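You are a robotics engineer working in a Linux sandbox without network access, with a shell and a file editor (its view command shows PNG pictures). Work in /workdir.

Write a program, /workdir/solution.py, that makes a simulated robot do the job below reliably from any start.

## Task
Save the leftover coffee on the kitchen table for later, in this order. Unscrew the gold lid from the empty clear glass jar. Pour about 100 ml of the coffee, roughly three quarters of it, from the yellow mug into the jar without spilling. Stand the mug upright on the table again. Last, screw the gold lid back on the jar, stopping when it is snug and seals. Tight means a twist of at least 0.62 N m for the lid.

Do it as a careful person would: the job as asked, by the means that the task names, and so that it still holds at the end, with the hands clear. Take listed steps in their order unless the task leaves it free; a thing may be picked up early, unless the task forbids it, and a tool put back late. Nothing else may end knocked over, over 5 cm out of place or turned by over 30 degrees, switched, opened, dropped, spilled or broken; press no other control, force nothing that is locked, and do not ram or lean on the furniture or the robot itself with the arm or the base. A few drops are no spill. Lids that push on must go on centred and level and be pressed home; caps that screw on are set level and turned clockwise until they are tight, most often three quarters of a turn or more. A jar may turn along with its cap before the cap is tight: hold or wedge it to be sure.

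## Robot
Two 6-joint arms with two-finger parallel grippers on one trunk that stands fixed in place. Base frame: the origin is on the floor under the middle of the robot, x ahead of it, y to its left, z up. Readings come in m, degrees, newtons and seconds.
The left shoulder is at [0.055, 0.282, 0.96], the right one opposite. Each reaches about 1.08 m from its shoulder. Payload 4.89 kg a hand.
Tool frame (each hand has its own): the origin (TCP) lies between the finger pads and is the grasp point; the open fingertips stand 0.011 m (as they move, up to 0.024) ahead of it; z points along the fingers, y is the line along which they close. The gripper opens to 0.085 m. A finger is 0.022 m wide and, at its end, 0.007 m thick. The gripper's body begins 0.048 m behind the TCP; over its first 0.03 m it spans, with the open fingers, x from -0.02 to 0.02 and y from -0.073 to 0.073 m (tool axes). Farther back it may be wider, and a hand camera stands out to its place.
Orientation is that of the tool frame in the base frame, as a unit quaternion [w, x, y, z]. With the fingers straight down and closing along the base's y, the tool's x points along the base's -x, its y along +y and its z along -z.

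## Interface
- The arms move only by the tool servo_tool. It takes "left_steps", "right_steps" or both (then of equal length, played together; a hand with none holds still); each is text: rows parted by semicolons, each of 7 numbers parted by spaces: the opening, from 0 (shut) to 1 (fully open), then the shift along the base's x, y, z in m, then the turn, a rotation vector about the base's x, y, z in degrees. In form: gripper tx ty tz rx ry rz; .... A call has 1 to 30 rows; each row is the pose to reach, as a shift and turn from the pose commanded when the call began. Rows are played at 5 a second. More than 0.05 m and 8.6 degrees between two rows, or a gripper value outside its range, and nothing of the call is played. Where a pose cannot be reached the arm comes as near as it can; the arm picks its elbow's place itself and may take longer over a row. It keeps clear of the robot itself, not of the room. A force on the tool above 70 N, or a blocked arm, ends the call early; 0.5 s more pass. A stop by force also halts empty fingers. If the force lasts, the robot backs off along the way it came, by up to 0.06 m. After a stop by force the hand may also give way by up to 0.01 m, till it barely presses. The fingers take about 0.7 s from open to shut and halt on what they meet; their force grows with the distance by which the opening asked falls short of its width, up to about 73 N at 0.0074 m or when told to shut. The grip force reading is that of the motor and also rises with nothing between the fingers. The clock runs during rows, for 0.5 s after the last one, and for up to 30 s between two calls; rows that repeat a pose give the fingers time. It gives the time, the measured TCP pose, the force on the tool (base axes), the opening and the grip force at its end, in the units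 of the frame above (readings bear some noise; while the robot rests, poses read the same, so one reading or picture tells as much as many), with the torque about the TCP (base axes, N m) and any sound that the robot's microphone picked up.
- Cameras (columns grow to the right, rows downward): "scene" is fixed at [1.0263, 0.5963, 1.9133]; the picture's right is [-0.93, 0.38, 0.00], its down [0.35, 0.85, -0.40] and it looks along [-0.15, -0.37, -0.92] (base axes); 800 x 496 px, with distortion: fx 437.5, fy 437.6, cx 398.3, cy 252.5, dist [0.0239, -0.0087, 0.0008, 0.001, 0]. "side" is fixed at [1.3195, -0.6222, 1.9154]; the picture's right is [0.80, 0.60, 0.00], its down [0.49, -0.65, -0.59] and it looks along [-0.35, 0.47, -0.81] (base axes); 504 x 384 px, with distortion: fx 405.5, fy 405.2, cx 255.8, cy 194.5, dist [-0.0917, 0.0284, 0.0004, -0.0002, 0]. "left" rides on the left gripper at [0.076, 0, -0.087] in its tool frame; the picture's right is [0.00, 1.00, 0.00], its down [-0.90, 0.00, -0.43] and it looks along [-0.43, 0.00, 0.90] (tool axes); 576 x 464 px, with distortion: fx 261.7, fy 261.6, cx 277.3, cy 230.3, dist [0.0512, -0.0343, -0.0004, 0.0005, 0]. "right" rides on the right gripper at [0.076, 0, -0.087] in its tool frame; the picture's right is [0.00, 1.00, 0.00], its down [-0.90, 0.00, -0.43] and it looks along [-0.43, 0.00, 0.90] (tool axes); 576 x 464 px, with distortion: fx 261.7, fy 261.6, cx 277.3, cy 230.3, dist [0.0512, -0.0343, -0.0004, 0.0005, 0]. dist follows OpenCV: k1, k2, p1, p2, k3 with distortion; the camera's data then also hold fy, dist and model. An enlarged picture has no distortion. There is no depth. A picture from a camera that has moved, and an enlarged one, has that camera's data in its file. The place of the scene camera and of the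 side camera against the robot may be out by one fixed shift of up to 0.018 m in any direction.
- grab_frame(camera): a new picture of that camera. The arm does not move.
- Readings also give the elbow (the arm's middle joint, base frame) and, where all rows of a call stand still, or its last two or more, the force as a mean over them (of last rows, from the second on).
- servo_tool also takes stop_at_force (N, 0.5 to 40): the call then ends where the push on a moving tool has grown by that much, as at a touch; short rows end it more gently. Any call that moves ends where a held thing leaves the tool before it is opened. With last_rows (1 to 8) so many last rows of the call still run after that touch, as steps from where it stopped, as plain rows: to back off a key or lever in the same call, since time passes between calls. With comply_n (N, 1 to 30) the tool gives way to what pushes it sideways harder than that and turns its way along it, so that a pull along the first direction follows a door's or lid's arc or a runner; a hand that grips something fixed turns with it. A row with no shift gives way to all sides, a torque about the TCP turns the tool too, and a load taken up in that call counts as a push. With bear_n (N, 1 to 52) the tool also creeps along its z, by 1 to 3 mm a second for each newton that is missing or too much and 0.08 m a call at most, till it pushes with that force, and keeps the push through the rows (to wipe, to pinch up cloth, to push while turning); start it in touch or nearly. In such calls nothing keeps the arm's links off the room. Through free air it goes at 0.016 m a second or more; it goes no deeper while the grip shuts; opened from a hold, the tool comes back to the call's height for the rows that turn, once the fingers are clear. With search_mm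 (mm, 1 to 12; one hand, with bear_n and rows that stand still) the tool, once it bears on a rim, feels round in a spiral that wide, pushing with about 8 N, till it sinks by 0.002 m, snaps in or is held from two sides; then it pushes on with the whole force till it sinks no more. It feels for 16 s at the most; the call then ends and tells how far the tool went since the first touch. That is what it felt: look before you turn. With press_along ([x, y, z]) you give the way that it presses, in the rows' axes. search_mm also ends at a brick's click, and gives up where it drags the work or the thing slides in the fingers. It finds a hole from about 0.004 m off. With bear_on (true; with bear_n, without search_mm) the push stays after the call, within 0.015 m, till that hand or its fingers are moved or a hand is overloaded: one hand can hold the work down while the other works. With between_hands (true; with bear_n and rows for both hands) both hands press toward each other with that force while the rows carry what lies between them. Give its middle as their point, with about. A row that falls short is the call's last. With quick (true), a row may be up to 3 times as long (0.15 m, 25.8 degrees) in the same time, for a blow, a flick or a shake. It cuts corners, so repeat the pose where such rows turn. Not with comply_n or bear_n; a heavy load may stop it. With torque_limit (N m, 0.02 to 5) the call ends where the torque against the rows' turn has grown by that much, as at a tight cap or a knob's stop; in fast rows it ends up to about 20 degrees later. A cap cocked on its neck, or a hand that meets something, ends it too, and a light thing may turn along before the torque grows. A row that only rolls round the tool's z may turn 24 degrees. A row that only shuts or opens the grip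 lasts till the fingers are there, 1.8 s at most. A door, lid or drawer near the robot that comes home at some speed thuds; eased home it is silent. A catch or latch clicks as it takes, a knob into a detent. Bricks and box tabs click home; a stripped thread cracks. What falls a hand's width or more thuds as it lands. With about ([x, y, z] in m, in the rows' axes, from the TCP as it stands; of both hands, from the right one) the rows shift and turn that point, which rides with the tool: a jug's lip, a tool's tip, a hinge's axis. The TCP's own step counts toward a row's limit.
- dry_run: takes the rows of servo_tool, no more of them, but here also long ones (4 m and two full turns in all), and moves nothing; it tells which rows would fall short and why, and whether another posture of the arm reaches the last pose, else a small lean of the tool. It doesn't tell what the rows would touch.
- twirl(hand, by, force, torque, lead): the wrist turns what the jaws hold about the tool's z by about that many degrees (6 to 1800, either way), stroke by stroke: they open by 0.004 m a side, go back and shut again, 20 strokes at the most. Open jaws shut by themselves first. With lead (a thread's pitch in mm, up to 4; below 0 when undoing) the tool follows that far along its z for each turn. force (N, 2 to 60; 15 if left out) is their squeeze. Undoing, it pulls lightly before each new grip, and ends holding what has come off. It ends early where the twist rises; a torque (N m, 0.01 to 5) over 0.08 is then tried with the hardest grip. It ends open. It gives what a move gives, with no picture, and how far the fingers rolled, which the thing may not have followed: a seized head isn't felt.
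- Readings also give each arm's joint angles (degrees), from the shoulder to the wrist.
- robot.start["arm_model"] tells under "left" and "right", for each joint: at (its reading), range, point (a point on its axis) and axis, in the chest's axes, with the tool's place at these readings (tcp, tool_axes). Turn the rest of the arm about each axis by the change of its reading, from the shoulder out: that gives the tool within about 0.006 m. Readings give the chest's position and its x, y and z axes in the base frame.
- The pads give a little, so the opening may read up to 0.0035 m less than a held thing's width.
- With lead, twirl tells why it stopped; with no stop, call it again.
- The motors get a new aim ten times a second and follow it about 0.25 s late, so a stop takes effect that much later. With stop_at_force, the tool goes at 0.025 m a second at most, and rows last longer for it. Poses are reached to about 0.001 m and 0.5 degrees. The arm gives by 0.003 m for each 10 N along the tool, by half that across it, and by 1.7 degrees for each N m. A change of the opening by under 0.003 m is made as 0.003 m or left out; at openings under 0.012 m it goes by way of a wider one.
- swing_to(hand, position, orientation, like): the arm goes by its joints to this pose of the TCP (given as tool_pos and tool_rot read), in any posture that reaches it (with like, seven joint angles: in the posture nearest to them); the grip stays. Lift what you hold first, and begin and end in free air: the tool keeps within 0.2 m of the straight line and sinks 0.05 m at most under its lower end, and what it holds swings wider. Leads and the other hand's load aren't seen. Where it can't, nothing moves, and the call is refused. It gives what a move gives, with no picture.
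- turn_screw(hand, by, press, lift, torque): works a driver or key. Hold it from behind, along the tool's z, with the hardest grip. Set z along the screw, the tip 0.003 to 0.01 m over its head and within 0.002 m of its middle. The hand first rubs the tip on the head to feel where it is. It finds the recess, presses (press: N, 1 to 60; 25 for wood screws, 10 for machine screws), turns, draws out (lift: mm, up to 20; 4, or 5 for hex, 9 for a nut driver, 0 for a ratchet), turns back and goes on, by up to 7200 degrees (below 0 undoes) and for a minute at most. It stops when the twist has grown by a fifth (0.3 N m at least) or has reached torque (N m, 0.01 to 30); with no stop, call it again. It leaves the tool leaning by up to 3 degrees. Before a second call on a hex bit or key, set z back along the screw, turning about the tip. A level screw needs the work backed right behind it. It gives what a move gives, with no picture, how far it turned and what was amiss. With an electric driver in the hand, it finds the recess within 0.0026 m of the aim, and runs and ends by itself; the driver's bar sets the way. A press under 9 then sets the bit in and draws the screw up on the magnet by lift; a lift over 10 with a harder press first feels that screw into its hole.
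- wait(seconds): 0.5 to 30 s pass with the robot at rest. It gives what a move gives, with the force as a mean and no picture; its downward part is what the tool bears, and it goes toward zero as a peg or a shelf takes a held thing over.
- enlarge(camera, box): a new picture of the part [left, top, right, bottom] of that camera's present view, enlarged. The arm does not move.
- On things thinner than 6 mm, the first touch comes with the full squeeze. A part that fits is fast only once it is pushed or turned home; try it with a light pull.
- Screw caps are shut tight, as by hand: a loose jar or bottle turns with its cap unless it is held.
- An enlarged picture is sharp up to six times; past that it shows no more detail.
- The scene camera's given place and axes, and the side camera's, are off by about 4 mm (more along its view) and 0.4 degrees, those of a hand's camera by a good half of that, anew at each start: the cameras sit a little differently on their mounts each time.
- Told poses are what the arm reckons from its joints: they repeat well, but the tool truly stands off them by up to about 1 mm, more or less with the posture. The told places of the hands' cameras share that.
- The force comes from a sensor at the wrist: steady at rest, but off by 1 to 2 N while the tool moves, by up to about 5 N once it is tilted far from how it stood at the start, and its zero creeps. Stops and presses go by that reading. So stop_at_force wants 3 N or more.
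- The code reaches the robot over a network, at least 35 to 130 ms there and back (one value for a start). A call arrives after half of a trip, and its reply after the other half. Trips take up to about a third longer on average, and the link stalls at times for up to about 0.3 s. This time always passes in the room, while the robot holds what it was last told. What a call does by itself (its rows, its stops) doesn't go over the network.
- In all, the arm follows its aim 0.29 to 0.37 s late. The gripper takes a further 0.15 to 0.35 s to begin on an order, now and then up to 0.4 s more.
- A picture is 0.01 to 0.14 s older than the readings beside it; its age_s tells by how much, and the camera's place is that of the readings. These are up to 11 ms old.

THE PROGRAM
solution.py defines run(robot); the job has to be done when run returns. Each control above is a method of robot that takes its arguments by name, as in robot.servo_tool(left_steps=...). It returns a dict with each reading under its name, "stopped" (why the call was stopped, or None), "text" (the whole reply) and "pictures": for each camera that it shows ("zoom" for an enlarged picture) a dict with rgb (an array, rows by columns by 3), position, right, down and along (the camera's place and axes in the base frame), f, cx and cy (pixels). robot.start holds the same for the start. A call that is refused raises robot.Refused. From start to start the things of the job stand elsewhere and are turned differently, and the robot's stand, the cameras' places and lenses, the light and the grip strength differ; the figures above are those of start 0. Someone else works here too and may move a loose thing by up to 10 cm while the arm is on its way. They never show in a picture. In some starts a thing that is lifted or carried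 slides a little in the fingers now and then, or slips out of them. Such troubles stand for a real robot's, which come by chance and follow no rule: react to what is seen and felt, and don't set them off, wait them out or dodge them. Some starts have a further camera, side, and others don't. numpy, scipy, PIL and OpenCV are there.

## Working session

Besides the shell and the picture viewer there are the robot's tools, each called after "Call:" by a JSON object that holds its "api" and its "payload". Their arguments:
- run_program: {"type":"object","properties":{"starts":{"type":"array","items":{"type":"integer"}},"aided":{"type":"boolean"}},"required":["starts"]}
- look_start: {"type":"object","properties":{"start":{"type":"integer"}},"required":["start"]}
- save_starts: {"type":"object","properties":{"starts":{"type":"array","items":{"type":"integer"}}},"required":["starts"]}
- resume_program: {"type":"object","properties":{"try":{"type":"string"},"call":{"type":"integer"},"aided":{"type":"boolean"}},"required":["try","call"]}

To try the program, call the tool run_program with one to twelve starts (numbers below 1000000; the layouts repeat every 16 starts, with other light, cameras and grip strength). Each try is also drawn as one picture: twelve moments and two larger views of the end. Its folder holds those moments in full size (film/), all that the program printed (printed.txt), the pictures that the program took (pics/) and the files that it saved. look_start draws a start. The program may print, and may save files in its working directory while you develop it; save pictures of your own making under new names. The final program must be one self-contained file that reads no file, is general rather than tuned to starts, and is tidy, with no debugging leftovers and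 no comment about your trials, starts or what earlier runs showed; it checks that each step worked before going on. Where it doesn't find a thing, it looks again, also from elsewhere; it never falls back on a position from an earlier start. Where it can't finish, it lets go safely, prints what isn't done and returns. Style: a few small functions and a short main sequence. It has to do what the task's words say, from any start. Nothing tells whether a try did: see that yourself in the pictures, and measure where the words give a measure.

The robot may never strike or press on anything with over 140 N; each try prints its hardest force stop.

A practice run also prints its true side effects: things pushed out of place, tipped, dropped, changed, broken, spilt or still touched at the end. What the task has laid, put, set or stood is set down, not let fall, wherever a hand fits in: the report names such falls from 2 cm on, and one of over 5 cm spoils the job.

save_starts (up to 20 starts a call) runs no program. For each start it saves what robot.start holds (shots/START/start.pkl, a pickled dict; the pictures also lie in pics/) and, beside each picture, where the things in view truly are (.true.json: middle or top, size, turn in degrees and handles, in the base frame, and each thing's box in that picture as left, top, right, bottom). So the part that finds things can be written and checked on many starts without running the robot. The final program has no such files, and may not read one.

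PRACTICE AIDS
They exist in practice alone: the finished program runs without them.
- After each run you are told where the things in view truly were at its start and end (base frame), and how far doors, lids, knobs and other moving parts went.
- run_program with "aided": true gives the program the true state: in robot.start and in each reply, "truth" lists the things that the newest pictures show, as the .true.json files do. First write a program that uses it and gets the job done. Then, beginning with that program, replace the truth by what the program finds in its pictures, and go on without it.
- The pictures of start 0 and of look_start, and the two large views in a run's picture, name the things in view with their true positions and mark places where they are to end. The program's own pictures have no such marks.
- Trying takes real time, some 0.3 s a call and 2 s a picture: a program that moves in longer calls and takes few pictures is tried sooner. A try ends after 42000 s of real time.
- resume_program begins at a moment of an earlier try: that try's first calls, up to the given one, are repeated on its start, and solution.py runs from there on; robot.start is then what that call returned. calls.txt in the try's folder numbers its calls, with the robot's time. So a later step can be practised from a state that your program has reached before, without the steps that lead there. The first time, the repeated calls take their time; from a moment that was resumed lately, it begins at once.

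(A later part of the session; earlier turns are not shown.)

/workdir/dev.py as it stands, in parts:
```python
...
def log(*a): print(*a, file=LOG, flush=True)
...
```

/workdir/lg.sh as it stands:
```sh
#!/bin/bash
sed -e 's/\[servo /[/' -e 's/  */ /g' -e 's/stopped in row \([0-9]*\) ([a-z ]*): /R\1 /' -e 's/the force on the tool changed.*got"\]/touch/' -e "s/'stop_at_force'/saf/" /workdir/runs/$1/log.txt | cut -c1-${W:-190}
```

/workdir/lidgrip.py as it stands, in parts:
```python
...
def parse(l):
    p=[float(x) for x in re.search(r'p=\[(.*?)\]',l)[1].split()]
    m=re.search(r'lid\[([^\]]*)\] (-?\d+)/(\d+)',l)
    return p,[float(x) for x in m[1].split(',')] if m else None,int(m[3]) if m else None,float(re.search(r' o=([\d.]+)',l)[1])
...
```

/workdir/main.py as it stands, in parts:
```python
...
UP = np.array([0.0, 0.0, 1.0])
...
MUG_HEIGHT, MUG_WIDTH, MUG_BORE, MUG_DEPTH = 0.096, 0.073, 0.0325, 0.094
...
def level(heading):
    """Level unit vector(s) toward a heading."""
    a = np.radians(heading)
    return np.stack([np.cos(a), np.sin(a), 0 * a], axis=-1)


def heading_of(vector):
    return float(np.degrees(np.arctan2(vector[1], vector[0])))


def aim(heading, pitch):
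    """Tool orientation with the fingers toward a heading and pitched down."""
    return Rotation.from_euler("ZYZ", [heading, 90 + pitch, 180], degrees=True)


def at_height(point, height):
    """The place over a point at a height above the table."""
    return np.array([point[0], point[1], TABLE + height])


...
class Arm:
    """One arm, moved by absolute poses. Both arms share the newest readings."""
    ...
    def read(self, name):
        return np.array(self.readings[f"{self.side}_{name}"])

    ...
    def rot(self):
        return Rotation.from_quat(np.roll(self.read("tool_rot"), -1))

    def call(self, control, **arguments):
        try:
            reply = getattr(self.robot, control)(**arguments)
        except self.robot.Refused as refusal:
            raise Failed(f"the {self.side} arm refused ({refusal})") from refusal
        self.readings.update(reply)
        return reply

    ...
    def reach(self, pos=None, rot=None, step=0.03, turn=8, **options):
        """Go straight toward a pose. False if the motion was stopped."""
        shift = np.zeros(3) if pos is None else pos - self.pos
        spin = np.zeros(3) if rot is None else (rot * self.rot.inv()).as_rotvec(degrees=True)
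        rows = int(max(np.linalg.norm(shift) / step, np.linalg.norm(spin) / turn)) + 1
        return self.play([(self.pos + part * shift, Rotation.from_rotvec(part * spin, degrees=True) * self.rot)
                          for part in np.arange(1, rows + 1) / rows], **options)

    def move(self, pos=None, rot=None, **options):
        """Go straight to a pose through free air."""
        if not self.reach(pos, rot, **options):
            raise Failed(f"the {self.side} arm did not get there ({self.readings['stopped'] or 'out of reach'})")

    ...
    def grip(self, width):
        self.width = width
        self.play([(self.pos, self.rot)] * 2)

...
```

Call:
{"api": "run_program", "payload": {"starts": [480000,480017,480034,480051,480085,480102,480136,480170,480187,480221,480238,480255]}}

```text
start 480000: the program ran to its end; ended at 314 s after 166 calls; force stops 0; side effects: none; picture: runs/044_start480000/film.png
truly, at the start (base frame, m): empty jar middle [0.779, 0.11, 0.8], turned 85.0 degrees; mug middle [0.87, -0.008, 0.8], turned 130.0 degrees; kitchen table top [0.995, -0.075, 0.75], turned -180.0 degrees; lid middle [0.778, 0.11, 0.845], turned 85.0 degrees; folded glasses middle [0.725, 0.26, 0.771], turned -118.0 degrees
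truly, at the end (base frame, m): empty jar middle [0.765, 0.102, 0.8], turned 87.0 degrees; mug middle [0.871, -0.008, 0.8], turned 134.0 degrees; kitchen table top [0.995, -0.075, 0.75], turned -180.0 degrees; lid middle [0.765, 0.103, 0.845], turned -173.0 degrees; folded glasses middle [0.725, 0.26, 0.771], turned -118.0 degrees; sweetener box middle [0.765, -0.22, 0.778], turned 165.0 degrees; jug lid middle [0.904, -0.446, 0.929], turned to -0.0 degrees (shut 0.0, open 75.0); biscuit middle [0.858, -0.239, 0.778], turned 156.0 degrees; biscuit middle [0.874, -0.246, 0.778], turned 157.0 degrees; biscuit middle [0.89, -0.252, 0.778], turned 157.0 degrees; biscuit middle [0.907, -0.259, 0.778], turned 157.0 degrees
truly, parts that move: jug lid turns from 0 (shut) to 75 (open) degrees: -0 at the start, -0 to -0 on the way, -0 at the end
The jar holds 97 ml of coffee.
The lid is tight at 0.82 N m.

start 480017: the program ran to its end; ended at 383 s after 205 calls; force stops 0; side effects: none; picture: runs/044_start480017/film.png
truly, at the start (base frame, m): empty jar middle [0.803, 0.106, 0.8], turned 178.0 degrees; mug middle [0.82, -0.008, 0.8], turned 130.0 degrees; kitchen table top [0.945, -0.075, 0.75], turned 180.0 degrees; sweetener box middle [0.715, -0.22, 0.778], turned 165.0 degrees; folded glasses middle [0.675, 0.26, 0.771], turned -118.0 degrees; biscuit middle [0.807, -0.242, 0.778], turned 158.0 degrees; lid middle [0.803, 0.106, 0.845], turned 178.0 degrees; biscuit middle [0.823, -0.249, 0.778], turned 158.0 degrees; biscuit middle [0.839, -0.256, 0.778], turned 158.0 degrees; jug lid middle [0.854, -0.446, 0.929], turned to -0.0 degrees (shut 0.0, open 75.0); biscuit middle [0.855, -0.262, 0.778], turned 158.0 degrees; biscuit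 middle [0.872, -0.269, 0.778], turned 158.0 degrees
truly, at the end (base frame, m): empty jar middle [0.766, 0.096, 0.8], turned 176.0 degrees; mug middle [0.819, -0.01, 0.8], turned 139.0 degrees; kitchen table top [0.945, -0.075, 0.75], turned 180.0 degrees; folded glasses middle [0.675, 0.26, 0.771], turned -118.0 degrees; sweetener box middle [0.72, -0.217, 0.778], turned 160.0 degrees; lid middle [0.767, 0.095, 0.845], turned -96.0 degrees; jug lid middle [0.854, -0.446, 0.929], turned to -0.0 degrees (shut 0.0, open 75.0); biscuit middle [0.808, -0.24, 0.778], turned 157.0 degrees; biscuit middle [0.824, -0.246, 0.778], turned 157.0 degrees; biscuit middle [0.84, -0.253, 0.778], turned 157.0 degrees; biscuit middle [0.856, -0.259, 0.778], turned 157.0 degrees; thermal jug middle [0.837, -0.44, 0.84], turned 162.0 degrees; biscuit middle [0.873, -0.266, 0.778], turned 157.0 degrees; biscuit middle [0.889, -0.272, 0.778], turned 157.0 degrees; biscuit middle [0.905, -0.279, 0.778], turned 157.0 degrees
truly, parts that move: jug lid turns from 0 (shut) to 75 (open) degrees: -0 at the start, -0 to -0 on the way, -0 at the end
Mishap: the jar has slid down in the fingers.
The jar holds 101 ml of coffee.
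The lid is tight at 0.87 N m.

start 480034: the program ran to its end; ended at 315 s after 168 calls; force stops 0; side effects: none; picture: runs/044_start480034/film.png
truly, at the start (base frame, m): empty jar middle [0.795, 0.062, 0.8], turned 179.0 degrees; mug middle [0.87, -0.058, 0.8], turned 130.0 degrees; kitchen table top [0.995, -0.125, 0.75], turned 180.0 degrees; sweetener box middle [0.765, -0.27, 0.778], turned 165.0 degrees; lid middle [0.795, 0.062, 0.845], turned 179.0 degrees
truly, at the end (base frame, m): empty jar middle [0.792, 0.058, 0.8], turned 179.0 degrees; mug middle [0.869, -0.06, 0.8], turned 138.0 degrees; kitchen table top [0.995, -0.125, 0.75], turned 180.0 degrees; folded glasses middle [0.725, 0.21, 0.771], turned -118.0 degrees; sweetener box middle [0.766, -0.265, 0.778], turned 165.0 degrees; lid middle [0.792, 0.058, 0.845], turned -80.0 degrees; biscuit middle [0.856, -0.287, 0.778], turned 156.0 degrees; biscuit middle [0.873, -0.293, 0.778], turned 156.0 degrees; jug lid middle [0.904, -0.496, 0.929], turned to -0.0 degrees (shut 0.0, open 75.0); biscuit middle [0.889, -0.3, 0.778], turned 156.0 degrees; biscuit middle [0.905, -0.307, 0.778], turned 156.0 degrees
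truly, parts that move: jug lid turns from 0 (shut) to 75 (open) degrees: -0 at the start, -0 to -0 on the way, -0 at the end
The jar holds 100 ml of coffee.
The lid is tight at 0.87 N m.

start 480051: the program ran to its end; ended at 295 s after 165 calls; force stops 0; side effects: none; picture: runs/044_start480051/film.png
truly, at the start (base frame, m): empty jar middle [0.69, 0.09, 0.8], turned -90.0 degrees; mug middle [0.82, -0.008, 0.8], turned 130.0 degrees; kitchen table top [0.945, -0.075, 0.75], turned 180.0 degrees; lid middle [0.688, 0.091, 0.845], turned -90.0 degrees; folded glasses middle [0.675, 0.26, 0.771], turned -118.0 degrees; sweetener box middle [0.715, -0.22, 0.778], turned 165.0 degrees
truly, at the end (base frame, m): empty jar middle [0.688, 0.092, 0.8], turned -90.0 degrees; mug middle [0.82, -0.009, 0.8], turned 130.0 degrees; kitchen table top [0.945, -0.075, 0.75], turned 180.0 degrees; lid middle [0.687, 0.093, 0.845], turned 13.0 degrees; folded glasses middle [0.675, 0.26, 0.771], turned -118.0 degrees; sweetener box middle [0.715, -0.219, 0.778], turned 165.0 degrees; jug lid middle [0.854, -0.446, 0.929], turned to -0.0 degrees (shut 0.0, open 75.0); biscuit middle [0.808, -0.24, 0.778], turned 156.0 degrees; biscuit middle [0.824, -0.246, 0.778], turned 156.0 degrees; biscuit middle [0.84, -0.252, 0.778], turned 157.0 degrees; biscuit middle [0.856, -0.259, 0.778], turned 157.0 degrees; thermal jug middle [0.837, -0.44, 0.84], turned 162.0 degrees; biscuit middle [0.873, -0.266, 0.778], turned 157.0 degrees; biscuit middle [0.889, -0.272, 0.778], turned 157.0 degrees; biscuit middle [0.905, -0.279, 0.778], turned 157.0 degrees
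truly, parts that move: jug lid turns from 0 (shut) to 75 (open) degrees: -0 at the start, -0 to -0 on the way, -0 at the end
The jar holds 95 ml of coffee.
The lid is tight at 0.86 N m.

start 480085: the program ran to its end; ended at 294 s after 162 calls; force stops 0; side effects: none; picture: runs/044_start480085/film.png
truly, at the start (base frame, m): empty jar middle [0.747, 0.106, 0.8], turned -83.0 degrees; mug middle [0.87, -0.008, 0.8], turned 130.0 degrees; kitchen table top [0.995, -0.075, 0.75], turned 180.0 degrees; sweetener box middle [0.765, -0.22, 0.778], turned 165.0 degrees; jug lid middle [0.904, -0.446, 0.929], turned to -0.0 degrees (shut 0.0, open 75.0); biscuit middle [0.857, -0.242, 0.778], turned 158.0 degrees; lid middle [0.746, 0.107, 0.845], turned -83.0 degrees; biscuit middle [0.873, -0.249, 0.778], turned 158.0 degrees; biscuit middle [0.889, -0.256, 0.778], turned 158.0 degrees; biscuit middle [0.905, -0.262, 0.778], turned 158.0 degrees
truly, at the end (base frame, m): empty jar middle [0.747, 0.11, 0.8], turned -83.0 degrees; mug middle [0.871, -0.008, 0.8], turned 130.0 degrees; kitchen table top [0.995, -0.075, 0.75], turned 180.0 degrees; lid middle [0.747, 0.111, 0.845], turned 25.0 degrees; folded glasses middle [0.725, 0.26, 0.771], turned -118.0 degrees; sweetener box middle [0.765, -0.22, 0.778], turned 165.0 degrees; jug lid middle [0.904, -0.446, 0.929], turned to -0.0 degrees (shut 0.0, open 75.0); biscuit middle [0.858, -0.24, 0.778], turned 156.0 degrees; biscuit middle [0.874, -0.246, 0.778], turned 157.0 degrees; biscuit middle [0.89, -0.253, 0.778], turned 157.0 degrees; biscuit middle [0.906, -0.259, 0.778], turned 157.0 degrees
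truly, parts that move: jug lid turns from 0 (shut) to 75 (open) degrees: -0 at the start, -0 to -0 on the way, -0 at the end
The jar holds 100 ml of coffee.
The lid is tight at 0.81 N m.

start 480102: the program ran to its end; ended at 310 s after 168 calls; force stops 0; side effects: none; picture: runs/044_start480102/film.png
truly, at the start (base frame, m): empty jar middle [0.818, 0.106, 0.8], turned -179.0 degrees; mug middle [0.92, -0.008, 0.8], turned 130.0 degrees; kitchen table top [1.045, -0.075, 0.75], turned 180.0 degrees; folded glasses middle [0.775, 0.26, 0.771], turned -118.0 degrees; lid middle [0.817, 0.107, 0.845], turned -179.0 degrees
truly, at the end (base frame, m): empty jar middle [0.778, 0.077, 0.8], turned -178.0 degrees; mug middle [0.918, -0.009, 0.8], turned 141.0 degrees; kitchen table top [1.045, -0.075, 0.75], turned 180.0 degrees; lid middle [0.777, 0.077, 0.845], turned -74.0 degrees; folded glasses middle [0.775, 0.26, 0.771], turned -118.0 degrees; sweetener box middle [0.815, -0.221, 0.778], turned 165.0 degrees; jug lid middle [0.954, -0.446, 0.929], turned to -0.0 degrees (shut 0.0, open 75.0); biscuit middle [0.908, -0.24, 0.778], turned 156.0 degrees
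truly, parts that move: jug lid turns from 0 (shut) to 75 (open) degrees: -0 at the start, -0 to -0 on the way, -0 at the end
The jar holds 99 ml of coffee.
The lid is tight at 0.81 N m.

start 480136: the program ran to its end; ended at 271 s after 187 calls; force stops 0; side effects: mug table tipped; spilled 126 ml, which were soaked up; picture: runs/044_start480136/film.png
truly, at the start (base frame, m): empty jar middle [0.742, 0.054, 0.8], turned -6.0 degrees; mug middle [0.87, -0.058, 0.8], turned 130.0 degrees; kitchen table top [0.995, -0.125, 0.75], turned 180.0 degrees; lid middle [0.741, 0.055, 0.845], turned -6.0 degrees; sweetener box middle [0.765, -0.27, 0.778], turned 165.0 degrees; folded glasses middle [0.725, 0.21, 0.771], turned -118.0 degrees
truly, at the end (base frame, m): empty jar middle [0.743, 0.056, 0.8], turned -5.0 degrees; mug middle [0.918, -0.169, 0.801], turned -158.0 degrees; kitchen table top [0.995, -0.125, 0.75], turned 180.0 degrees; lid middle [0.741, -0.124, 0.759], turned -5.0 degrees; sweetener box middle [0.765, -0.27, 0.778], turned 165.0 degrees; biscuit middle [0.858, -0.29, 0.778], turned 156.0 degrees; milk carton middle [1.02, 0.1, 0.809], turned -155.0 degrees; folded glasses middle [0.725, 0.21, 0.771], turned -118.0 degrees; biscuit middle [0.874, -0.296, 0.778], turned 157.0 degrees; biscuit middle [0.89, -0.303, 0.778], turned 157.0 degrees; biscuit middle [0.906, -0.309, 0.778], turned 157.0 degrees; biscuit middle [0.923, -0.316, 0.778], turned 157.0 degrees; jug lid middle [0.904, -0.496, 0.929], turned to -0.0 degrees (shut 0.0, open 75.0); biscuit middle [0.939, -0.322, 0.778], turned 157.0 degrees; teaspoon middle [1.085, 0.01, 0.756], turned -130.0 degrees; biscuit middle [0.955, -0.329, 0.778],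 turned 156.0 degrees
truly, parts that move: jug lid turns from 0 (shut) to 75 (open) degrees: -0 at the start, -0 to -0 on the way, -0 at the end
Mishap: the left arm did not get there (stopped in row 11 (left hand): the held thing left the tool; the commanded pose is now the measured one).
Mishap: the coffee is not to be seen.
Mishap: the coffee is not to be seen.
Mishap: the coffee is not to be seen.
Mishap: the coffee is not to be seen.
Mishap: the coffee is not to be seen.
Mishap: the coffee is not to be seen.
Mishap: the coffee is not to be seen.
Not done: pour, stand mug, close jar, stand clear

start 480170: the program ran to its end; ended at 316 s after 170 calls; force stops 0; side effects: none; picture: runs/044_start480170/film.png
truly, at the start (base frame, m): empty jar middle [0.873, 0.111, 0.8], turned -2.0 degrees; mug middle [0.87, -0.008, 0.8], turned 130.0 degrees; kitchen table top [0.995, -0.075, 0.75], turned 180.0 degrees; folded glasses middle [0.725, 0.26, 0.771], turned -118.0 degrees; sweetener box middle [0.765, -0.22, 0.778], turned 165.0 degrees; lid middle [0.873, 0.111, 0.845], turned -2.0 degrees; jug lid middle [0.904, -0.446, 0.929], turned to -0.0 degrees (shut 0.0, open 75.0)
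truly, at the end (base frame, m): empty jar middle [0.786, 0.068, 0.8], turned -2.0 degrees; mug middle [0.871, -0.01, 0.8], turned 130.0 degrees; kitchen table top [0.995, -0.075, 0.75], turned 180.0 degrees; folded glasses middle [0.725, 0.26, 0.771], turned -118.0 degrees; sweetener box middle [0.765, -0.219, 0.778], turned 165.0 degrees; lid middle [0.787, 0.068, 0.845], turned 97.0 degrees; jug lid middle [0.904, -0.446, 0.929], turned to -0.0 degrees (shut 0.0, open 75.0); biscuit middle [0.857, -0.239, 0.778], turned 156.0 degrees; biscuit middle [0.874, -0.246, 0.778], turned 156.0 degrees; biscuit middle [0.89, -0.252, 0.778], turned 157.0 degrees; biscuit middle [0.906, -0.259, 0.778], turned 157.0 degrees
truly, parts that move: jug lid turns from 0 (shut) to 75 (open) degrees: -0 at the start, -0 to -0 on the way, -0 at the end
The jar holds 101 ml of coffee.
The lid is tight at 0.84 N m.

start 480187: the program ran to its end; ended at 301 s after 165 calls; force stops 0; side effects: none; picture: runs/044_start480187/film.png
truly, at the start (base frame, m): empty jar middle [0.715, 0.11, 0.8], turned 179.0 degrees; mug middle [0.82, -0.008, 0.8], turned 130.0 degrees; kitchen table top [0.945, -0.075, 0.75], turned 180.0 degrees; sweetener box middle [0.715, -0.22, 0.778], turned 165.0 degrees; lid middle [0.714, 0.111, 0.845], turned 179.0 degrees; biscuit middle [0.807, -0.242, 0.778], turned 158.0 degrees; folded glasses middle [0.675, 0.26, 0.771], turned -118.0 degrees; biscuit middle [0.823, -0.249, 0.778], turned 158.0 degrees; biscuit middle [0.839, -0.256, 0.778], turned 158.0 degrees
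truly, at the end (base frame, m): empty jar middle [0.715, 0.114, 0.8], turned -178.0 degrees; mug middle [0.823, -0.009, 0.8], turned 133.0 degrees; kitchen table top [0.945, -0.075, 0.75], turned 180.0 degrees; lid middle [0.714, 0.115, 0.845], turned -71.0 degrees; folded glasses middle [0.675, 0.26, 0.771], turned -118.0 degrees; sweetener box middle [0.715, -0.22, 0.778], turned 165.0 degrees; jug lid middle [0.854, -0.446, 0.929], turned to -0.0 degrees (shut 0.0, open 75.0); biscuit middle [0.808, -0.24, 0.778], turned 156.0 degrees; biscuit middle [0.824, -0.246, 0.778], turned 156.0 degrees; biscuit middle [0.84, -0.253, 0.778], turned 157.0 degrees; biscuit middle [0.856, -0.259, 0.778], turned 157.0 degrees; thermal jug middle [0.837, -0.44, 0.84], turned 162.0 degrees; biscuit middle [0.873, -0.266, 0.778], turned 157.0 degrees; biscuit middle [0.889, -0.272, 0.778], turned 157.0 degrees; biscuit middle [0.905, -0.279, 0.778], turned 157.0 degrees
truly, parts that move: jug lid turns from 0 (shut) to 75 (open) degrees: -0 at the start, -0 to -0 on the way, -0 at the end
The jar holds 103 ml of coffee.
The lid is tight at 0.87 N m.

start 480221: the program ran to its end; ended at 317 s after 165 calls; force stops 0; side effects: none; picture: runs/044_start480221/film.png
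truly, at the start (base frame, m): empty jar middle [0.688, 0.1, 0.8], turned 76.0 degrees; mug middle [0.82, -0.008, 0.8], turned 130.0 degrees; kitchen table top [0.945, -0.075, 0.75], turned 180.0 degrees; lid middle [0.687, 0.101, 0.845], turned 76.0 degrees; folded glasses middle [0.675, 0.26, 0.771], turned -118.0 degrees; sweetener box middle [0.715, -0.22, 0.778], turned 165.0 degrees
truly, at the end (base frame, m): empty jar middle [0.687, 0.101, 0.8], turned 75.0 degrees; mug middle [0.819, -0.009, 0.8], turned 133.0 degrees; kitchen table top [0.945, -0.075, 0.75], turned 180.0 degrees; lid middle [0.687, 0.101, 0.845], turned 179.0 degrees; folded glasses middle [0.675, 0.26, 0.771], turned -118.0 degrees; sweetener box middle [0.715, -0.22, 0.778], turned 165.0 degrees; jug lid middle [0.854, -0.446, 0.929], turned to -0.0 degrees (shut 0.0, open 75.0); biscuit middle [0.808, -0.24, 0.778], turned 156.0 degrees; biscuit middle [0.824, -0.246, 0.778], turned 156.0 degrees; biscuit middle [0.84, -0.253, 0.778], turned 156.0 degrees; biscuit middle [0.856, -0.259, 0.778], turned 157.0 degrees; thermal jug middle [0.837, -0.44, 0.84], turned 162.0 degrees; biscuit middle [0.873, -0.266, 0.778], turned 157.0 degrees; biscuit middle [0.889, -0.272, 0.778], turned 157.0 degrees; biscuit middle [0.905, -0.279, 0.778], turned 157.0 degrees
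truly, parts that move: jug lid turns from 0 (shut) to 75 (open) degrees: -0 at the start, -0 to -0 on the way, -0 at the end
The jar holds 96 ml of coffee.
The lid is tight at 0.88 N m.

start 480238: the program ran to its end; ended at 270 s after 181 calls; force stops 0; side effects: mug table tipped; spilled 129 ml, which were soaked up; picture: runs/044_start480238/film.png
truly, at the start (base frame, m): empty jar middle [0.75, 0.096, 0.8], turned -92.0 degrees; mug middle [0.87, -0.008, 0.8], turned 130.0 degrees; kitchen table top [0.995, -0.075, 0.75], turned 180.0 degrees; lid middle [0.749, 0.097, 0.845], turned -92.0 degrees; folded glasses middle [0.725, 0.26, 0.771], turned -118.0 degrees; sweetener box middle [0.765, -0.22, 0.778], turned 165.0 degrees; biscuit middle [0.857, -0.242, 0.778], turned 158.0 degrees; jug lid middle [0.904, -0.446, 0.929], turned to -0.0 degrees (shut 0.0, open 75.0)
truly, at the end (base frame, m): empty jar middle [0.75, 0.096, 0.8], turned -90.0 degrees; mug middle [0.896, -0.062, 0.801], turned -159.0 degrees; kitchen table top [0.995, -0.075, 0.75], turned 180.0 degrees; lid middle [0.75, -0.081, 0.759], turned -102.0 degrees; sweetener box middle [0.765, -0.22, 0.778], turned 165.0 degrees; biscuit middle [0.858, -0.24, 0.778], turned 156.0 degrees; milk carton middle [1.02, 0.15, 0.809], turned -155.0 degrees; folded glasses middle [0.725, 0.26, 0.771], turned -118.0 degrees; biscuit middle [0.874, -0.246, 0.778], turned 157.0 degrees; biscuit middle [0.89, -0.253, 0.778], turned 157.0 degrees; jug lid middle [0.904, -0.446, 0.929], turned to -0.0 degrees (shut 0.0, open 75.0); biscuit middle [0.906, -0.259, 0.778], turned 157.0 degrees; biscuit middle [0.923, -0.266, 0.778], turned 157.0 degrees; biscuit middle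 [0.939, -0.272, 0.778], turned 157.0 degrees; teaspoon middle [1.085, 0.06, 0.756], turned -130.0 degrees; biscuit middle [0.955, -0.279, 0.778], turned 156.0 degrees
truly, parts that move: jug lid turns from 0 (shut) to 75 (open) degrees: -0 at the start, -0 to -0 on the way, -0 at the end
Mishap: the left arm did not get there (stopped in row 9 (left hand): the held thing left the tool; the commanded pose is now the measured one).
Mishap: the coffee is not to be seen.
Mishap: the coffee is not to be seen.
Mishap: the coffee is not to be seen.
Mishap: the coffee is not to be seen.
Mishap: the coffee is not to be seen.
Mishap: the coffee is not to be seen.
Mishap: the coffee is not to be seen.
Not done: pour, stand mug, close jar, stand clear

start 480255: the program ran to its end; ended at 290 s after 159 calls; force stops 0; side effects: none; picture: runs/044_start480255/film.png
truly, at the start (base frame, m): empty jar middle [0.813, 0.108, 0.8], turned 96.0 degrees; mug middle [0.82, -0.008, 0.8], turned 130.0 degrees; kitchen table top [0.945, -0.075, 0.75], turned 180.0 degrees; sweetener box middle [0.715, -0.22, 0.778], turned 165.0 degrees; folded glasses middle [0.675, 0.26, 0.771], turned -118.0 degrees
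truly, at the end (base frame, m): empty jar middle [0.767, 0.1, 0.8], turned 95.0 degrees; mug middle [0.821, -0.008, 0.8], turned 130.0 degrees; kitchen table top [0.945, -0.075, 0.75], turned 180.0 degrees; folded glasses middle [0.675, 0.26, 0.771], turned -118.0 degrees; sweetener box middle [0.715, -0.219, 0.778], turned 165.0 degrees; lid middle [0.768, 0.099, 0.845], turned 109.0 degrees; jug lid middle [0.854, -0.446, 0.929], turned to -0.0 degrees (shut 0.0, open 75.0); biscuit middle [0.807, -0.238, 0.778], turned 156.0 degrees; biscuit middle [0.823, -0.245, 0.778], turned 157.0 degrees; biscuit middle [0.839, -0.251, 0.778], turned 157.0 degrees; biscuit middle [0.855, -0.258, 0.778], turned 157.0 degrees; thermal jug middle [0.837, -0.44, 0.84], turned 162.0 degrees; biscuit middle [0.872, -0.264, 0.778], turned 157.0 degrees; biscuit middle [0.888, -0.271, 0.778], turned 157.0 degrees; biscuit middle [0.904, -0.278, 0.778], turned 157.0 degrees
truly, parts that move: jug lid turns from 0 (shut) to 75 (open) degrees: -0 at the start, -0 to -0 on the way, -0 at the end
The jar holds 98 ml of coffee.
The lid is tight at 0.86 N m.
```

```bash
cd /workdir; grep -l "left the tool" runs/*/printed.txt | while read f; do echo "$f: $(grep -o 'row [0-9]* ([a-z]* hand): the held' $f | tr '\n' ' ')"; done; echo; grep -h -B4 -A3 "held thing left" runs/*/log.txt | grep -v "find_fingers\| pic " | sed -e 's/  */ /g' -e 's/jar\[[^m]*mug/mug/' | cut -c1-230 | head -70; sed -n 70,90p runs/044_start480238/calls.txt | tr '\n' ';'; echo; sed -n 70,95p runs/044_start480136/calls.txt | tr '\n' ';'; ls runs/044_start480238/pics | grep "left.png" | tr '\n' ' '
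```

```text
runs/025_start48/printed.txt: 
runs/025_start51/printed.txt: row 10 (left hand): the held 
runs/026_start48/printed.txt: 
runs/026_start51/printed.txt: 
runs/027_start54/printed.txt: row 7 (left hand): the held 
runs/028_start160000/printed.txt: row 11 (left hand): the held 
runs/028_start160136/printed.txt: row 8 (left hand): the held 
runs/038_start71/printed.txt: row 11 (left hand): the held 
runs/039_start64/printed.txt: 
runs/044_start480136/printed.txt: row 11 (left hand): the held 
runs/044_start480238/printed.txt: row 9 (left hand): the held 

 find_circle coffee [ 0.9302 -0.021 0.7926] 0.82
[servo l t=104.0] p=[ 0.9307 -0.0211 0.8224] f=[-0.2 0.6 -0.1] mz=-0.05 o=0.0852 {'stop_at_force': 8} mug[0.92,-0.008,0.8] 130/0
[servo l t=106.3] p=[ 0.9306 -0.0212 0.8224] f=[0. 0.5 0.1] mz=-0.08 o=0.0733 mug[0.92,-0.008,0.8] 130/0
[servo l t=109.0] p=[ 0.9303 -0.0204 0.953 ] f=[ 0.5 -0.2 -0.7] mz=-0.07 o=0.0408 ['stopped in row 11 (left hand): the held thing left the tool; the commanded pose is now the measured one'] mug[0.911,-0.054,0.8] 138/0
[servo l t=110.9] p=[ 0.9302 -0.0204 0.9532] f=[ 0.2 -0.1 -0.3] mz=-0.05 o=0.0852 mug[0.911,-0.054,0.8] 138/0
[servo l t=112.5] p=[0.8725 0.0508 1.0387] f=[ 0.2 0.1 -0.4] mz=-0.07 o=0.0852 mug[0.911,-0.054,0.8] 138/0
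[servo l t=113.8] p=[0.9123 0.004 0.9598] f=[ 0.4 0. -0.2] mz=-0.07 o=0.0852 mug[0.911,-0.054,0.8] 138/0
--
 find_circle coffee [ 0.8304 -0.0202 0.793 ] 0.85
[servo l t=100.3] p=[ 0.8315 -0.0208 0.8228] f=[0.7 0.1 1.1] mz=-0.04 o=0.0851 {'stop_at_force': 8} mug[0.82,-0.008,0.8] 130/0
[servo l t=102.6] p=[ 0.8313 -0.0208 0.8229] f=[-0.2 -0.6 0.9] mz=0.04 o=0.0731 mug[0.82,-0.008,0.8] 130/0
[servo l t=105.0] p=[ 0.8312 -0.0205 0.9239] f=[ 0.9 -0.1 0.5] mz=-0.03 o=0.0232 ['stopped in row 9 (left hand): the held thing left the tool; the commanded pose is now the measured one'] mug[0.831,-0.05,0.8] 164/0
[servo l t=107.3] p=[ 0.8312 -0.021 0.924 ] f=[ 0.7 -0.3 0.2] mz=-0.02 o=0.0851 mug[0.831,-0.05,0.8] 164/0
[servo l t=109.0] p=[0.7739 0.0513 1.0093] f=[ 0.5 -0.4 0. ] mz=0.0 o=0.0851 mug[0.831,-0.05,0.8] 164/0
[servo l t=110.1] p=[0.8137 0.0055 0.9598] f=[ 0. -0.8 0.7] mz=0.03 o=0.0851 mug[0.831,-0.05,0.8] 164/0
--
 find_circle near lid [0.7625 0.0979 0.853 ] 0.67
[servo r t=117.0] p=[0.7625 0.0977 0.8611] f=[ 0.2 -0.6 -0.3] mz=0.01 o=0.0852 {'stop_at_force': 8} mug[0.87,-0.008,0.8] 130/0
[servo r t=119.3] p=[0.7628 0.0981 0.8617] f=[0.7 0.1 2.7] mz=0.01 o=0.0627 mug[0.87,-0.008,0.8] 130/0
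[servo r t=122.2] p=[0.7724 0.1036 0.8706] f=[13.6 6.6 0.1] mz=-0.03 o=0.0248 ['stopped in row 10 (right hand): the held thing left the tool; the commanded pose is now the measured one'] mug[0.87,-0.008,0.8] 130/0
[servo r t=124.5] p=[0.7701 0.1028 0.8694] f=[-0.4 -0.2 0.1] mz=0.01 o=0.0736 mug[0.87,-0.008,0.8] 130/0
REFUSED servo_tool right the right arm refused (row 1 steps farther than a row can; nothing moved)
== recover right
--
[servo r t=173.4] p=[0.7749 0.0827 0.8618] f=[-2.1 -1.6 1. ] mz=1.6 o=0.0621 mug[0.87,-0.008,0.8] 130/0
[servo r t=176.7] p=[0.7732 0.0868 0.8624] f=[-1.6 11. -2.5] mz=-0.35 o=0.0624 mug[0.87,-0.008,0.8] 130/0
[servo r t=179.2] p=[0.7732 0.0882 0.8624] f=[ 0.1 -0.5 -0.4] mz=0.0 o=0.074 mug[0.87,-0.008,0.8] 130/0
[servo r t=180.9] p=[0.7766 0.0761 0.8619] f=[-0.5 0. -0.4] mz=0.0 o=0.074 mug[0.87,-0.008,0.8] 130/0
[servo r t=185.1] p=[0.7828 0.0659 0.8651] f=[-0.4 -1.4 -0.4] mz=0.02 o=0.0 ['stopped in row 1 (right hand): the held thing left the tool; the commanded pose is now the measured one'] mug[0.87,-0.008,0.8] 130/0
== recover right
[servo r t=187.2] p=[0.7831 0.0658 0.865 ] f=[-0.3 -0.6 -0.5] mz=0.0 o=0.0852 mug[0.87,-0.008,0.8] 130/0
[servo r t=188.7] p=[0.7847 0.0706 0.9644] f=[-0.1 -0.3 -1. ] mz=0.0 o=0.0852 mug[0.87,-0.008,0.8] 130/0
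--
[servo r t=230.7] p=[0.7825 0.1002 0.8737] f=[35.6 22.8 10.6] mz=-0.6 o=0.0269 mug[0.87,-0.008,0.8] 130/0
[servo r t=232.6] p=[0.7792 0.0963 0.866 ] f=[27.6 13.7 2.6] mz=-0.76 o=0.0736 mug[0.87,-0.008,0.8] 130/0
[servo r t=234.4] p=[0.7634 0.089 0.8572] f=[-1.4 -5.4 -1. ] mz=0.18 o=0.0736 mug[0.87,-0.008,0.8] 130/0
[servo r t=236.8] p=[0.7615 0.0881 0.8622] f=[-7.3 -6.2 8.8] mz=0.03 o=0.0636 mug[0.87,-0.008,0.8] 130/0
[servo r t=238.5] p=[0.7701 0.0866 0.8615] f=[ 7.1 -3.8 -1.3] mz=-0.27 o=0.0576 ['stopped in row 5 (right hand): the held thing left the tool; the commanded pose is now the measured one'] mug[0.87,-0.008,0.8] 130/0
[servo r t=241.1] p=[0.7703 0.0864 0.862 ] f=[-0.2 0. -0.8] mz=-0.01 o=0.0733 mug[0.87,-0.008,0.8] 130/0
REFUSED servo_tool right the right arm refused (row 1 steps farther than a row can; nothing moved)
== recover right
--
[servo r t=290.8] p=[0.7753 0.0863 0.861 ] f=[-3.5 -5.1 1.5] mz=0.27 o=0.0639 mug[0.87,-0.008,0.8] 130/0
[servo r t=294.1] p=[0.7858 0.0964 0.8724] f=[37.4 29.3 7.9] mz=-0.03 o=0.0015 mug[0.87,-0.008,0.8] 130/0
[servo r t=295.9] p=[0.7828 0.0906 0.8662] f=[26. 14.3 1.9] mz=-0.78 o=0.0745 mug[0.87,-0.008,0.8] 130/0
[servo r t=297.6] p=[0.7682 0.0812 0.8571] f=[-1.1 -4.9 -0.2] mz=0.18 o=0.074 mug[0.87,-0.008,0.8] 130/0
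[servo r t=299.7] p=[0.7759 0.0692 0.8682] f=[ 9.2 -34.3 16.4] mz=0.86 o=0.0236 ['stopped in row 2 (right hand): the held thing left the tool; the commanded pose is now the measured one'] mug[0.87,-0.008,0.8] 130/0
== recover right
[servo r t=303.2] p=[0.7765 0.0623 0.8686] f=[-0.1 -0.3 -0.3] mz=0.0 o=0.0848 mug[0.87,-0.008,0.8] 130/0
[servo r t=304.8] p=[0.7697 0.0779 0.9596] f=[ 0. 0.2 -0.8] mz=0.0 o=0.0848 mug[0.87,-0.008,0.8] 130/0
--
[servo r t=352.9] p=[0.7823 0.0944 0.8714] f=[30.8 30.9 6.8] mz=-0.13 o=0.032 mug[0.87,-0.008,0.8] 130/0
[servo r t=354.9] p=[0.7734 0.0869 0.8624] f=[-2.9 3.3 -1.4] mz=0.01 o=0.0736 mug[0.87,-0.008,0.8] 130/0
[servo r t=356.5] p=[0.7753 0.082 0.8629] f=[-1.5 -3.1 1.6] mz=0.11 o=0.0736 mug[0.87,-0.008,0.8] 130/0
[servo r t=358.9] p=[0.7748 0.0803 0.8668] f=[-7.6 -9.3 8.8] mz=-0.33 o=0.0612 mug[0.87,-0.008,0.8] 130/0
[servo r t=360.9] p=[0.7879 0.0842 0.8727] f=[ 1. 0.2 -0.1] mz=-0.01 o=0.0 ['stopped in row 7 (right hand): the held thing left the tool; the commanded pose is now the measured one'] mug[0.87,-0.008,0.8] 130/0
[servo r t=362.8] p=[0.7874 0.0842 0.8733] f=[-0.3 -0.2 -0.9] mz=0.01 o=0.0733 mug[0.87,-0.008,0.8] 130/0
REFUSED servo_tool right the right arm refused (row 1 steps farther than a row can; nothing moved)
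== recover right
--
 find_circle rim [ 0.8306 -0.0191 0.847 ] 0.76
[servo l t=103.6] p=[ 0.8304 -0.021 0.8223] f=[ 0. -0.1 -0.4] mz=-0.02 o=0.0847 {'stop_at_force': 8} mug[0.82,-0.008,0.8] 130/0
[servo l t=106.1] p=[ 0.8304 -0.021 0.8224] f=[-0.1 -0.1 -0.4] mz=0.0 o=0.0731 mug[0.82,-0.008,0.8] 130/0
[servo l t=108.5] p=[ 0.8303 -0.0202 0.9359] f=[-0.1 -0.3 -0.8] mz=-0.01 o=0.0539 ['stopped in row 10 (left hand): the held thing left the tool; the commanded pose is now the measured one'] mug[0.844,-0.042,0.8] 145/0
== recover right
== recover left
[servo l t=110.2] p=[ 0.8308 -0.021 0.9362] f=[ 0.1 0.1 -0.2] mz=-0.04 o=0.0 mug[0.843,-0.043,0.8] 145/0
--
 find_circle rim [ 0.9723 -0.0335 0.8483] 0.71
[servo l t=174.5] p=[ 0.9734 -0.0348 0.8214] f=[-0.4 2.1 -2. ] mz=-0.01 o=0.0853 {'stop_at_force': 8} mug[0.961,-0.022,0.8] 131/0
70 122.0 s grab_frame;71 123.2 s servo_tool;72 127.1 s swing_to;73 129.1 s servo_tool;74 133.1 s swing_to;75 136.0 s servo_tool;76 136.1 s grab_frame;77 137.5 s servo_tool;78 137.6 s grab_frame;79 141.0 s servo_tool;80 143.4 s servo_tool;81 145.9 s servo_tool;82 148.0 s servo_tool;83 149.8 s servo_tool;84 150.7 s swing_to;85 152.4 s swing_to;86 155.2 s servo_tool;87 155.3 s grab_frame;88 156.9 s servo_tool;89 156.9 s grab_frame;90 158.4 s servo_tool;
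70 117.1 s grab_frame;71 118.3 s servo_tool;72 122.0 s swing_to;73 123.9 s servo_tool;74 127.9 s swing_to;75 130.8 s servo_tool;76 130.9 s grab_frame;77 132.3 s servo_tool;78 132.4 s grab_frame;79 135.8 s servo_tool;80 138.1 s servo_tool;81 140.7 s servo_tool;82 141.6 s servo_tool;83 143.5 s servo_tool;84 148.2 s servo_tool;85 150.2 s servo_tool;86 152.1 s servo_tool;87 153.0 s swing_to;88 154.5 s servo_tool;89 156.4 s swing_to;90 159.4 s servo_tool;91 159.5 s grab_frame;92 161.2 s servo_tool;93 161.2 s grab_frame;94 162.9 s servo_tool;95 163.0 s grab_frame;000_left.png 096_left.png 098_left.png 109_left.png 111_left.png 113_left.png 115_left.png 118_left.png 120_left.png 125_left.png 127_left.png 129_left.png 131_left.png 133_left.png 136_left.png 140_left.png 142_left.png 145_left.png 147_left.png 149_left.png 151_left.png 156_left.png 158_left.png 160_left.png 162_left.png 164_left.png 167_left.png 171_left.png 173_left.png 175_left.png 178_left.png 180_left.png 182_left.png 187_left.png 189_left.png 191_left.png 193_left.png 195_left.png 197_left.png 202_left.png 204_left.png 206_left.png 208_left.png 210_left.png 212_left.png 
```

View /workdir/runs/044_start480238/film.png

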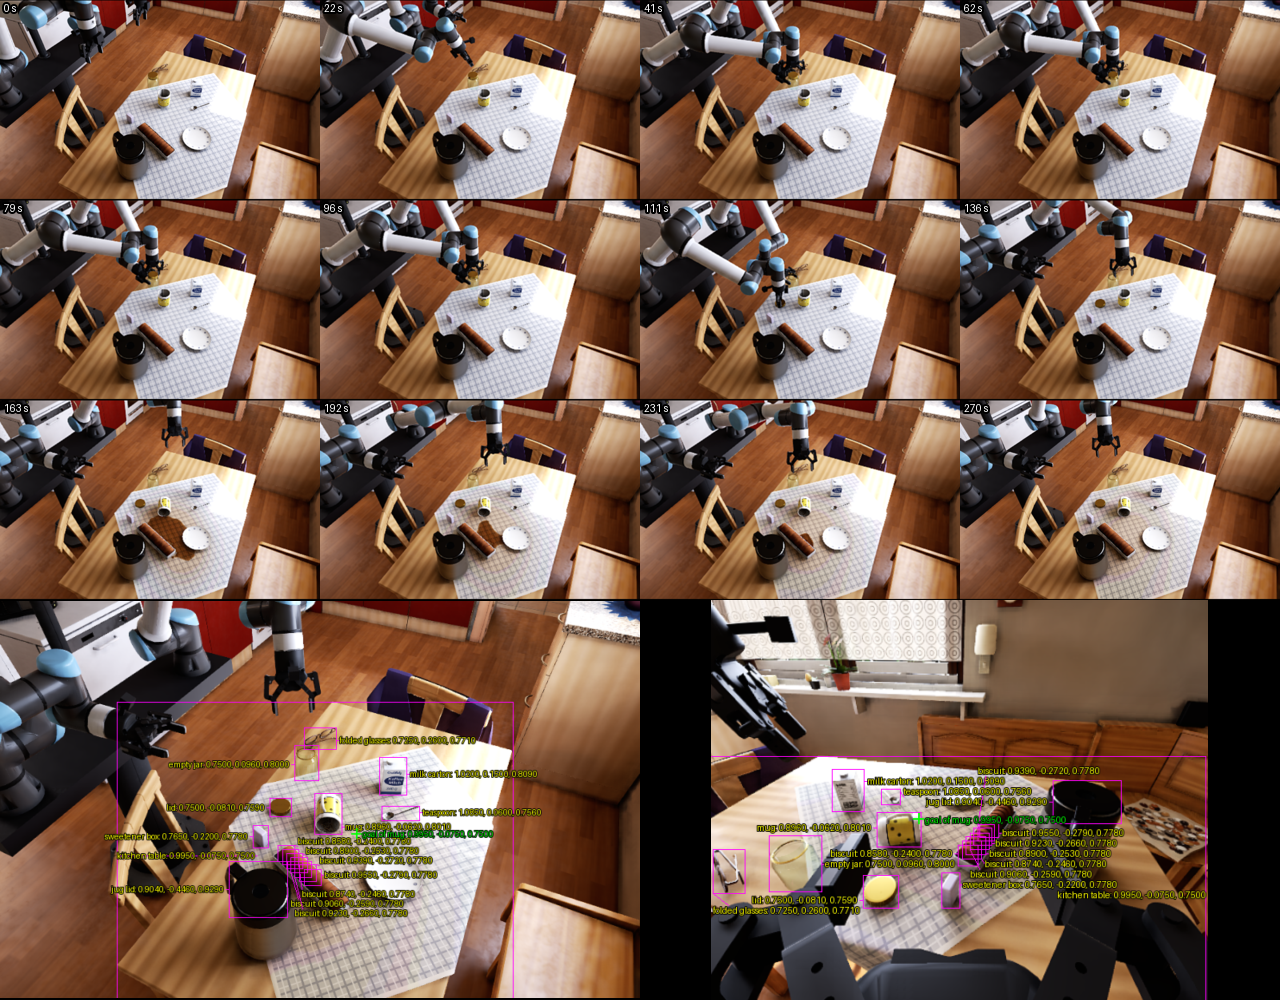

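```bash
cd /workdir && cat > exp2.py <<'EOF'

def run(robot):
    readings = dict(robot.start)
    left, right = Arm(robot, "left", readings), Arm(robot, "right", readings)
    left.width = 0
    def state(tag=""):
        m = [t for t in readings["truth"] if t["name"] == "mug"][0]
        log("   STATE", tag, "mug-tcp", np.round((np.array(m["centre"]) - left.pos) * 1000), "yaw", m["yaw"], "tilt", m["tilt"], "grip N", left.read("grasp_force"), "torque", left.read("torque"))
    log("L", left.pos, left.read("opening"), left.read("grasp_force"), heading_of(left.rot.apply(UP)))
    log([t for t in robot.start.get("truth", []) if t["name"] == "mug"])
    exec(EXP)
EOF
cat main.py dev.py exp2.py > solution.py && cat >> solution.py <<'EOF'
EXP = """
state()
for i in range(12):
    ok = left.reach(left.pos + 0.0115 * UP, step=0.012); state(i)
    if not ok: break
for i in range(2):
    left.call("wait", seconds=0.5); state("w")
"""
EOF
python3 -c "import ast;ast.parse(open('solution.py').read())"
```

```text
(no output)
```

Call:
{"api": "resume_program", "payload": {"try": "044_start480238", "call": 80, "aided": true}}

```text
start 480238: the program ran to its end; ended at 151 s after 8 calls; force stops 0; side effects: none; picture: runs/045_start480238/film.png
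truly, at the start (base frame, m): empty jar middle [0.75, 0.096, 0.8], turned -92.0 degrees; mug middle [0.87, -0.008, 0.8], turned 130.0 degrees; kitchen table top [0.995, -0.075, 0.75], turned 180.0 degrees; lid middle [0.749, 0.097, 0.845], turned -92.0 degrees; folded glasses middle [0.725, 0.26, 0.771], turned -118.0 degrees; sweetener box middle [0.765, -0.22, 0.778], turned 165.0 degrees; biscuit middle [0.857, -0.242, 0.778], turned 158.0 degrees; jug lid middle [0.904, -0.446, 0.929], turned to -0.0 degrees (shut 0.0, open 75.0)
truly, at the end (base frame, m): empty jar middle [0.75, 0.096, 0.8], turned -90.0 degrees; mug middle [0.887, -0.023, 0.8], turned 141.0 degrees; kitchen table top [0.995, -0.075, 0.75], turned 180.0 degrees; lid middle [0.75, -0.08, 0.759], turned -102.0 degrees; milk carton middle [1.02, 0.15, 0.809], turned -155.0 degrees; teaspoon middle [1.085, 0.06, 0.756], turned -130.0 degrees; biscuit middle [0.858, -0.24, 0.778], turned 156.0 degrees; tablecloth middle [1.061, -0.111, 0.739], its own corners [[1.07, 0.41, 0.751], [0.643, -0.111, 0.654], [1.07, -0.631, 0.751], [1.347, -0.112, 0.504]], 89% lying open; biscuit middle [0.874, -0.246, 0.778], turned 157.0 degrees; sweetener box middle [0.765, -0.22, 0.778], turned 165.0 degrees; biscuit middle [0.89, -0.253, 0.778], turned 157.0 degrees; biscuit middle [0.906, -0.259, 0.778], turned 157.0 degrees; biscuit middle [0.923, -0.266, 0.778], turned 157.0 degrees; biscuit middle [0.939, -0.272, 0.778], turned 156.0 degrees; biscuit middle [0.955, -0.279, 0.778], turned 156.0 degrees; biscuit tray middle [0.95, -0.281, 0.765], turned 158.0 degrees
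truly, parts that move: jug lid turns from 0 (shut) to 75 (open) degrees: -0 at the start, -0 to -0 on the way, -0 at the end
```

```bash
cd /workdir && cp main.py solution.py; d=$(ls runs | tail -1); echo $d; W=420 bash lg.sh $d | sed 's/jar\[[^m]*mug/mug/'
```

```text
045_start480238
L [ 0.8804 -0.0214 0.8227] 0.0731 62.9 -51.62184687426552
[{'name': 'mug', 'centre': [0.87, -0.008, 0.8], 'size': [0.105, 0.074, 0.098], 'yaw': 130.0, 'tilt': 0, 'foot_top_z': [0.751, 0.849]}]
 STATE mug-tcp [-10. 13. -23.] yaw 130.0 tilt 0 grip N 62.9 torque [-0.07 -0.08 0.04]
[l t=144.4] p=[ 0.8805 -0.022 0.8335] f=[-1.2 1.2 -3.7] mz=0.02 o=0.0731 mug[0.87,-0.009,0.811] 130/0
 STATE 0 mug-tcp [-10. 13. -22.] yaw 130.0 tilt 0 grip N 63.2 torque [-0.13 -0.12 0.02]
[l t=145.3] p=[ 0.8805 -0.0216 0.8456] f=[-1. 1.1 -3.5] mz=0.01 o=0.0731 mug[0.87,-0.008,0.823] 130/0
 STATE 1 mug-tcp [-10. 14. -23.] yaw 130.0 tilt 0 grip N 62.7 torque [-0.13 -0.1 0.01]
[l t=146.3] p=[ 0.8808 -0.0217 0.8563] f=[-1.3 1. -3.5] mz=0.04 o=0.0731 mug[0.87,-0.009,0.834] 130/0
 STATE 2 mug-tcp [-11. 13. -22.] yaw 130.0 tilt 0 grip N 63.4 torque [-0.11 -0.13 0.04]
[l t=147.2] p=[ 0.8808 -0.0216 0.8689] f=[-0.6 1.2 -3.4] mz=-0.01 o=0.0731 mug[0.87,-0.008,0.846] 130/0
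 STATE 3 mug-tcp [-11. 14. -23.] yaw 130.0 tilt 0 grip N 63.0 torque [-0.12 -0.03 -0.01]
[l t=148.1] p=[ 0.8808 -0.0218 0.8814] f=[-0.7 1.7 0.2] mz=-0.02 o=0.0739 mug[0.883,-0.017,0.805] 132/8
 STATE 4 mug-tcp [ 2. 5. -76.] yaw 132.0 tilt 8 grip N 0.1 torque [-0.17 -0.05 -0.02]
[l t=148.7] p=[ 0.8809 -0.0212 0.8848] f=[-0.9 1.2 -0.1] mz=0.01 o=0.0307 ['R1 the held thing left the tool; the commanded pose is now the measured one'] mug[0.887,-0.023,0.8] 141/0
 STATE 5 mug-tcp [ 6. -2. -85.] yaw 141.0 tilt 0 grip N 1.9 torque [-0.13 -0.08 0.01]
[wait l t=149.8] p=[ 0.8808 -0.0212 0.8847] f=[-1.1 1.2 0.4] mz=0.02 o=0.0 {'seconds': 0.5} mug[0.887,-0.023,0.8] 141/0
 STATE w mug-tcp [ 6. -2. -85.] yaw 141.0 tilt 0 grip N 51.6 torque [-0.09 -0.08 0.02]
[wait l t=150.9] p=[ 0.8808 -0.0212 0.8847] f=[-1.3 1.2 0.5] mz=0.03 o=0.0 {'seconds': 0.5} mug[0.887,-0.023,0.8] 141/0
 STATE w mug-tcp [ 6. -2. -85.] yaw 141.0 tilt 0 grip N 51.3 torque [-0.08 -0.09 0.03]
```

```bash
cd /workdir && sed -n 72,90p runs/044_start480051/calls.txt | tr '\n' ';'; cat > exp3.py <<'EOF'

def run(robot):
    readings = dict(robot.start)
    left = Arm(robot, "left", readings)
    def mug():
        m = [t for t in readings["truth"] if t["name"] == "mug"][0]
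        return np.array(m["centre"]) - 0.0158 * level(m["yaw"]), m["yaw"], m["tilt"]
    def take(pitch=55, depth=0.024, deeper=0.0, heading=None):
        c, yaw, _ = mug(); h = yaw - 180 if heading is None else heading
        grasp, rot = at_height(c, MUG_HEIGHT - depth) + deeper * level(h), aim(h, pitch)
        left.grip(1); left.move(at_height(left.pos, 0.17)); left.move(grasp + 0.07 * UP - 0.02 * level(h), rot)
        left.grasp(grasp, rot, MUG_WIDTH); return c, h
    def landed(c, h, tag):
        left.call("wait", seconds=1.0); d, yaw, tilt = mug()
        log("RESULT", tag, f"forward {(d - c) @ level(h) * 1000:.0f} aside {(d - c) @ level(h + 90) * 1000:.0f} yaw {yaw} tilt {tilt}")
        return tilt < 20
    exec(EXP)
EOF
cat main.py dev.py exp3.py > solution.py && cat >> solution.py <<'EOF'
EXP = """
for pitch, depth, width in ((55, 0.024, 0.875), (55, 0.024, 0.92), (80, 0.024, 0.875), (45, 0.024, 0.875)):
    c, h = take(pitch, depth)
    left.move(left.pos + 0.035 * UP, step=0.012)
    left.grip(width)
    if not landed(c, h, (pitch, depth, width)): break
"""
EOF
python3 -c "import ast;ast.parse(open('solution.py').read())"
```

```text
72 121.5 s swing_to;73 123.4 s servo_tool;74 127.4 s swing_to;75 130.4 s servo_tool;76 130.4 s grab_frame;77 131.8 s servo_tool;78 131.9 s grab_frame;79 135.3 s servo_tool;80 137.6 s servo_tool;81 140.5 s servo_tool;82 140.5 s grab_frame;83 145.3 s servo_tool;84 145.3 s grab_frame;85 148.4 s servo_tool;86 148.5 s grab_frame;87 150.4 s servo_tool;88 150.5 s grab_frame;89 154.0 s servo_tool;90 156.1 s servo_tool;
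```

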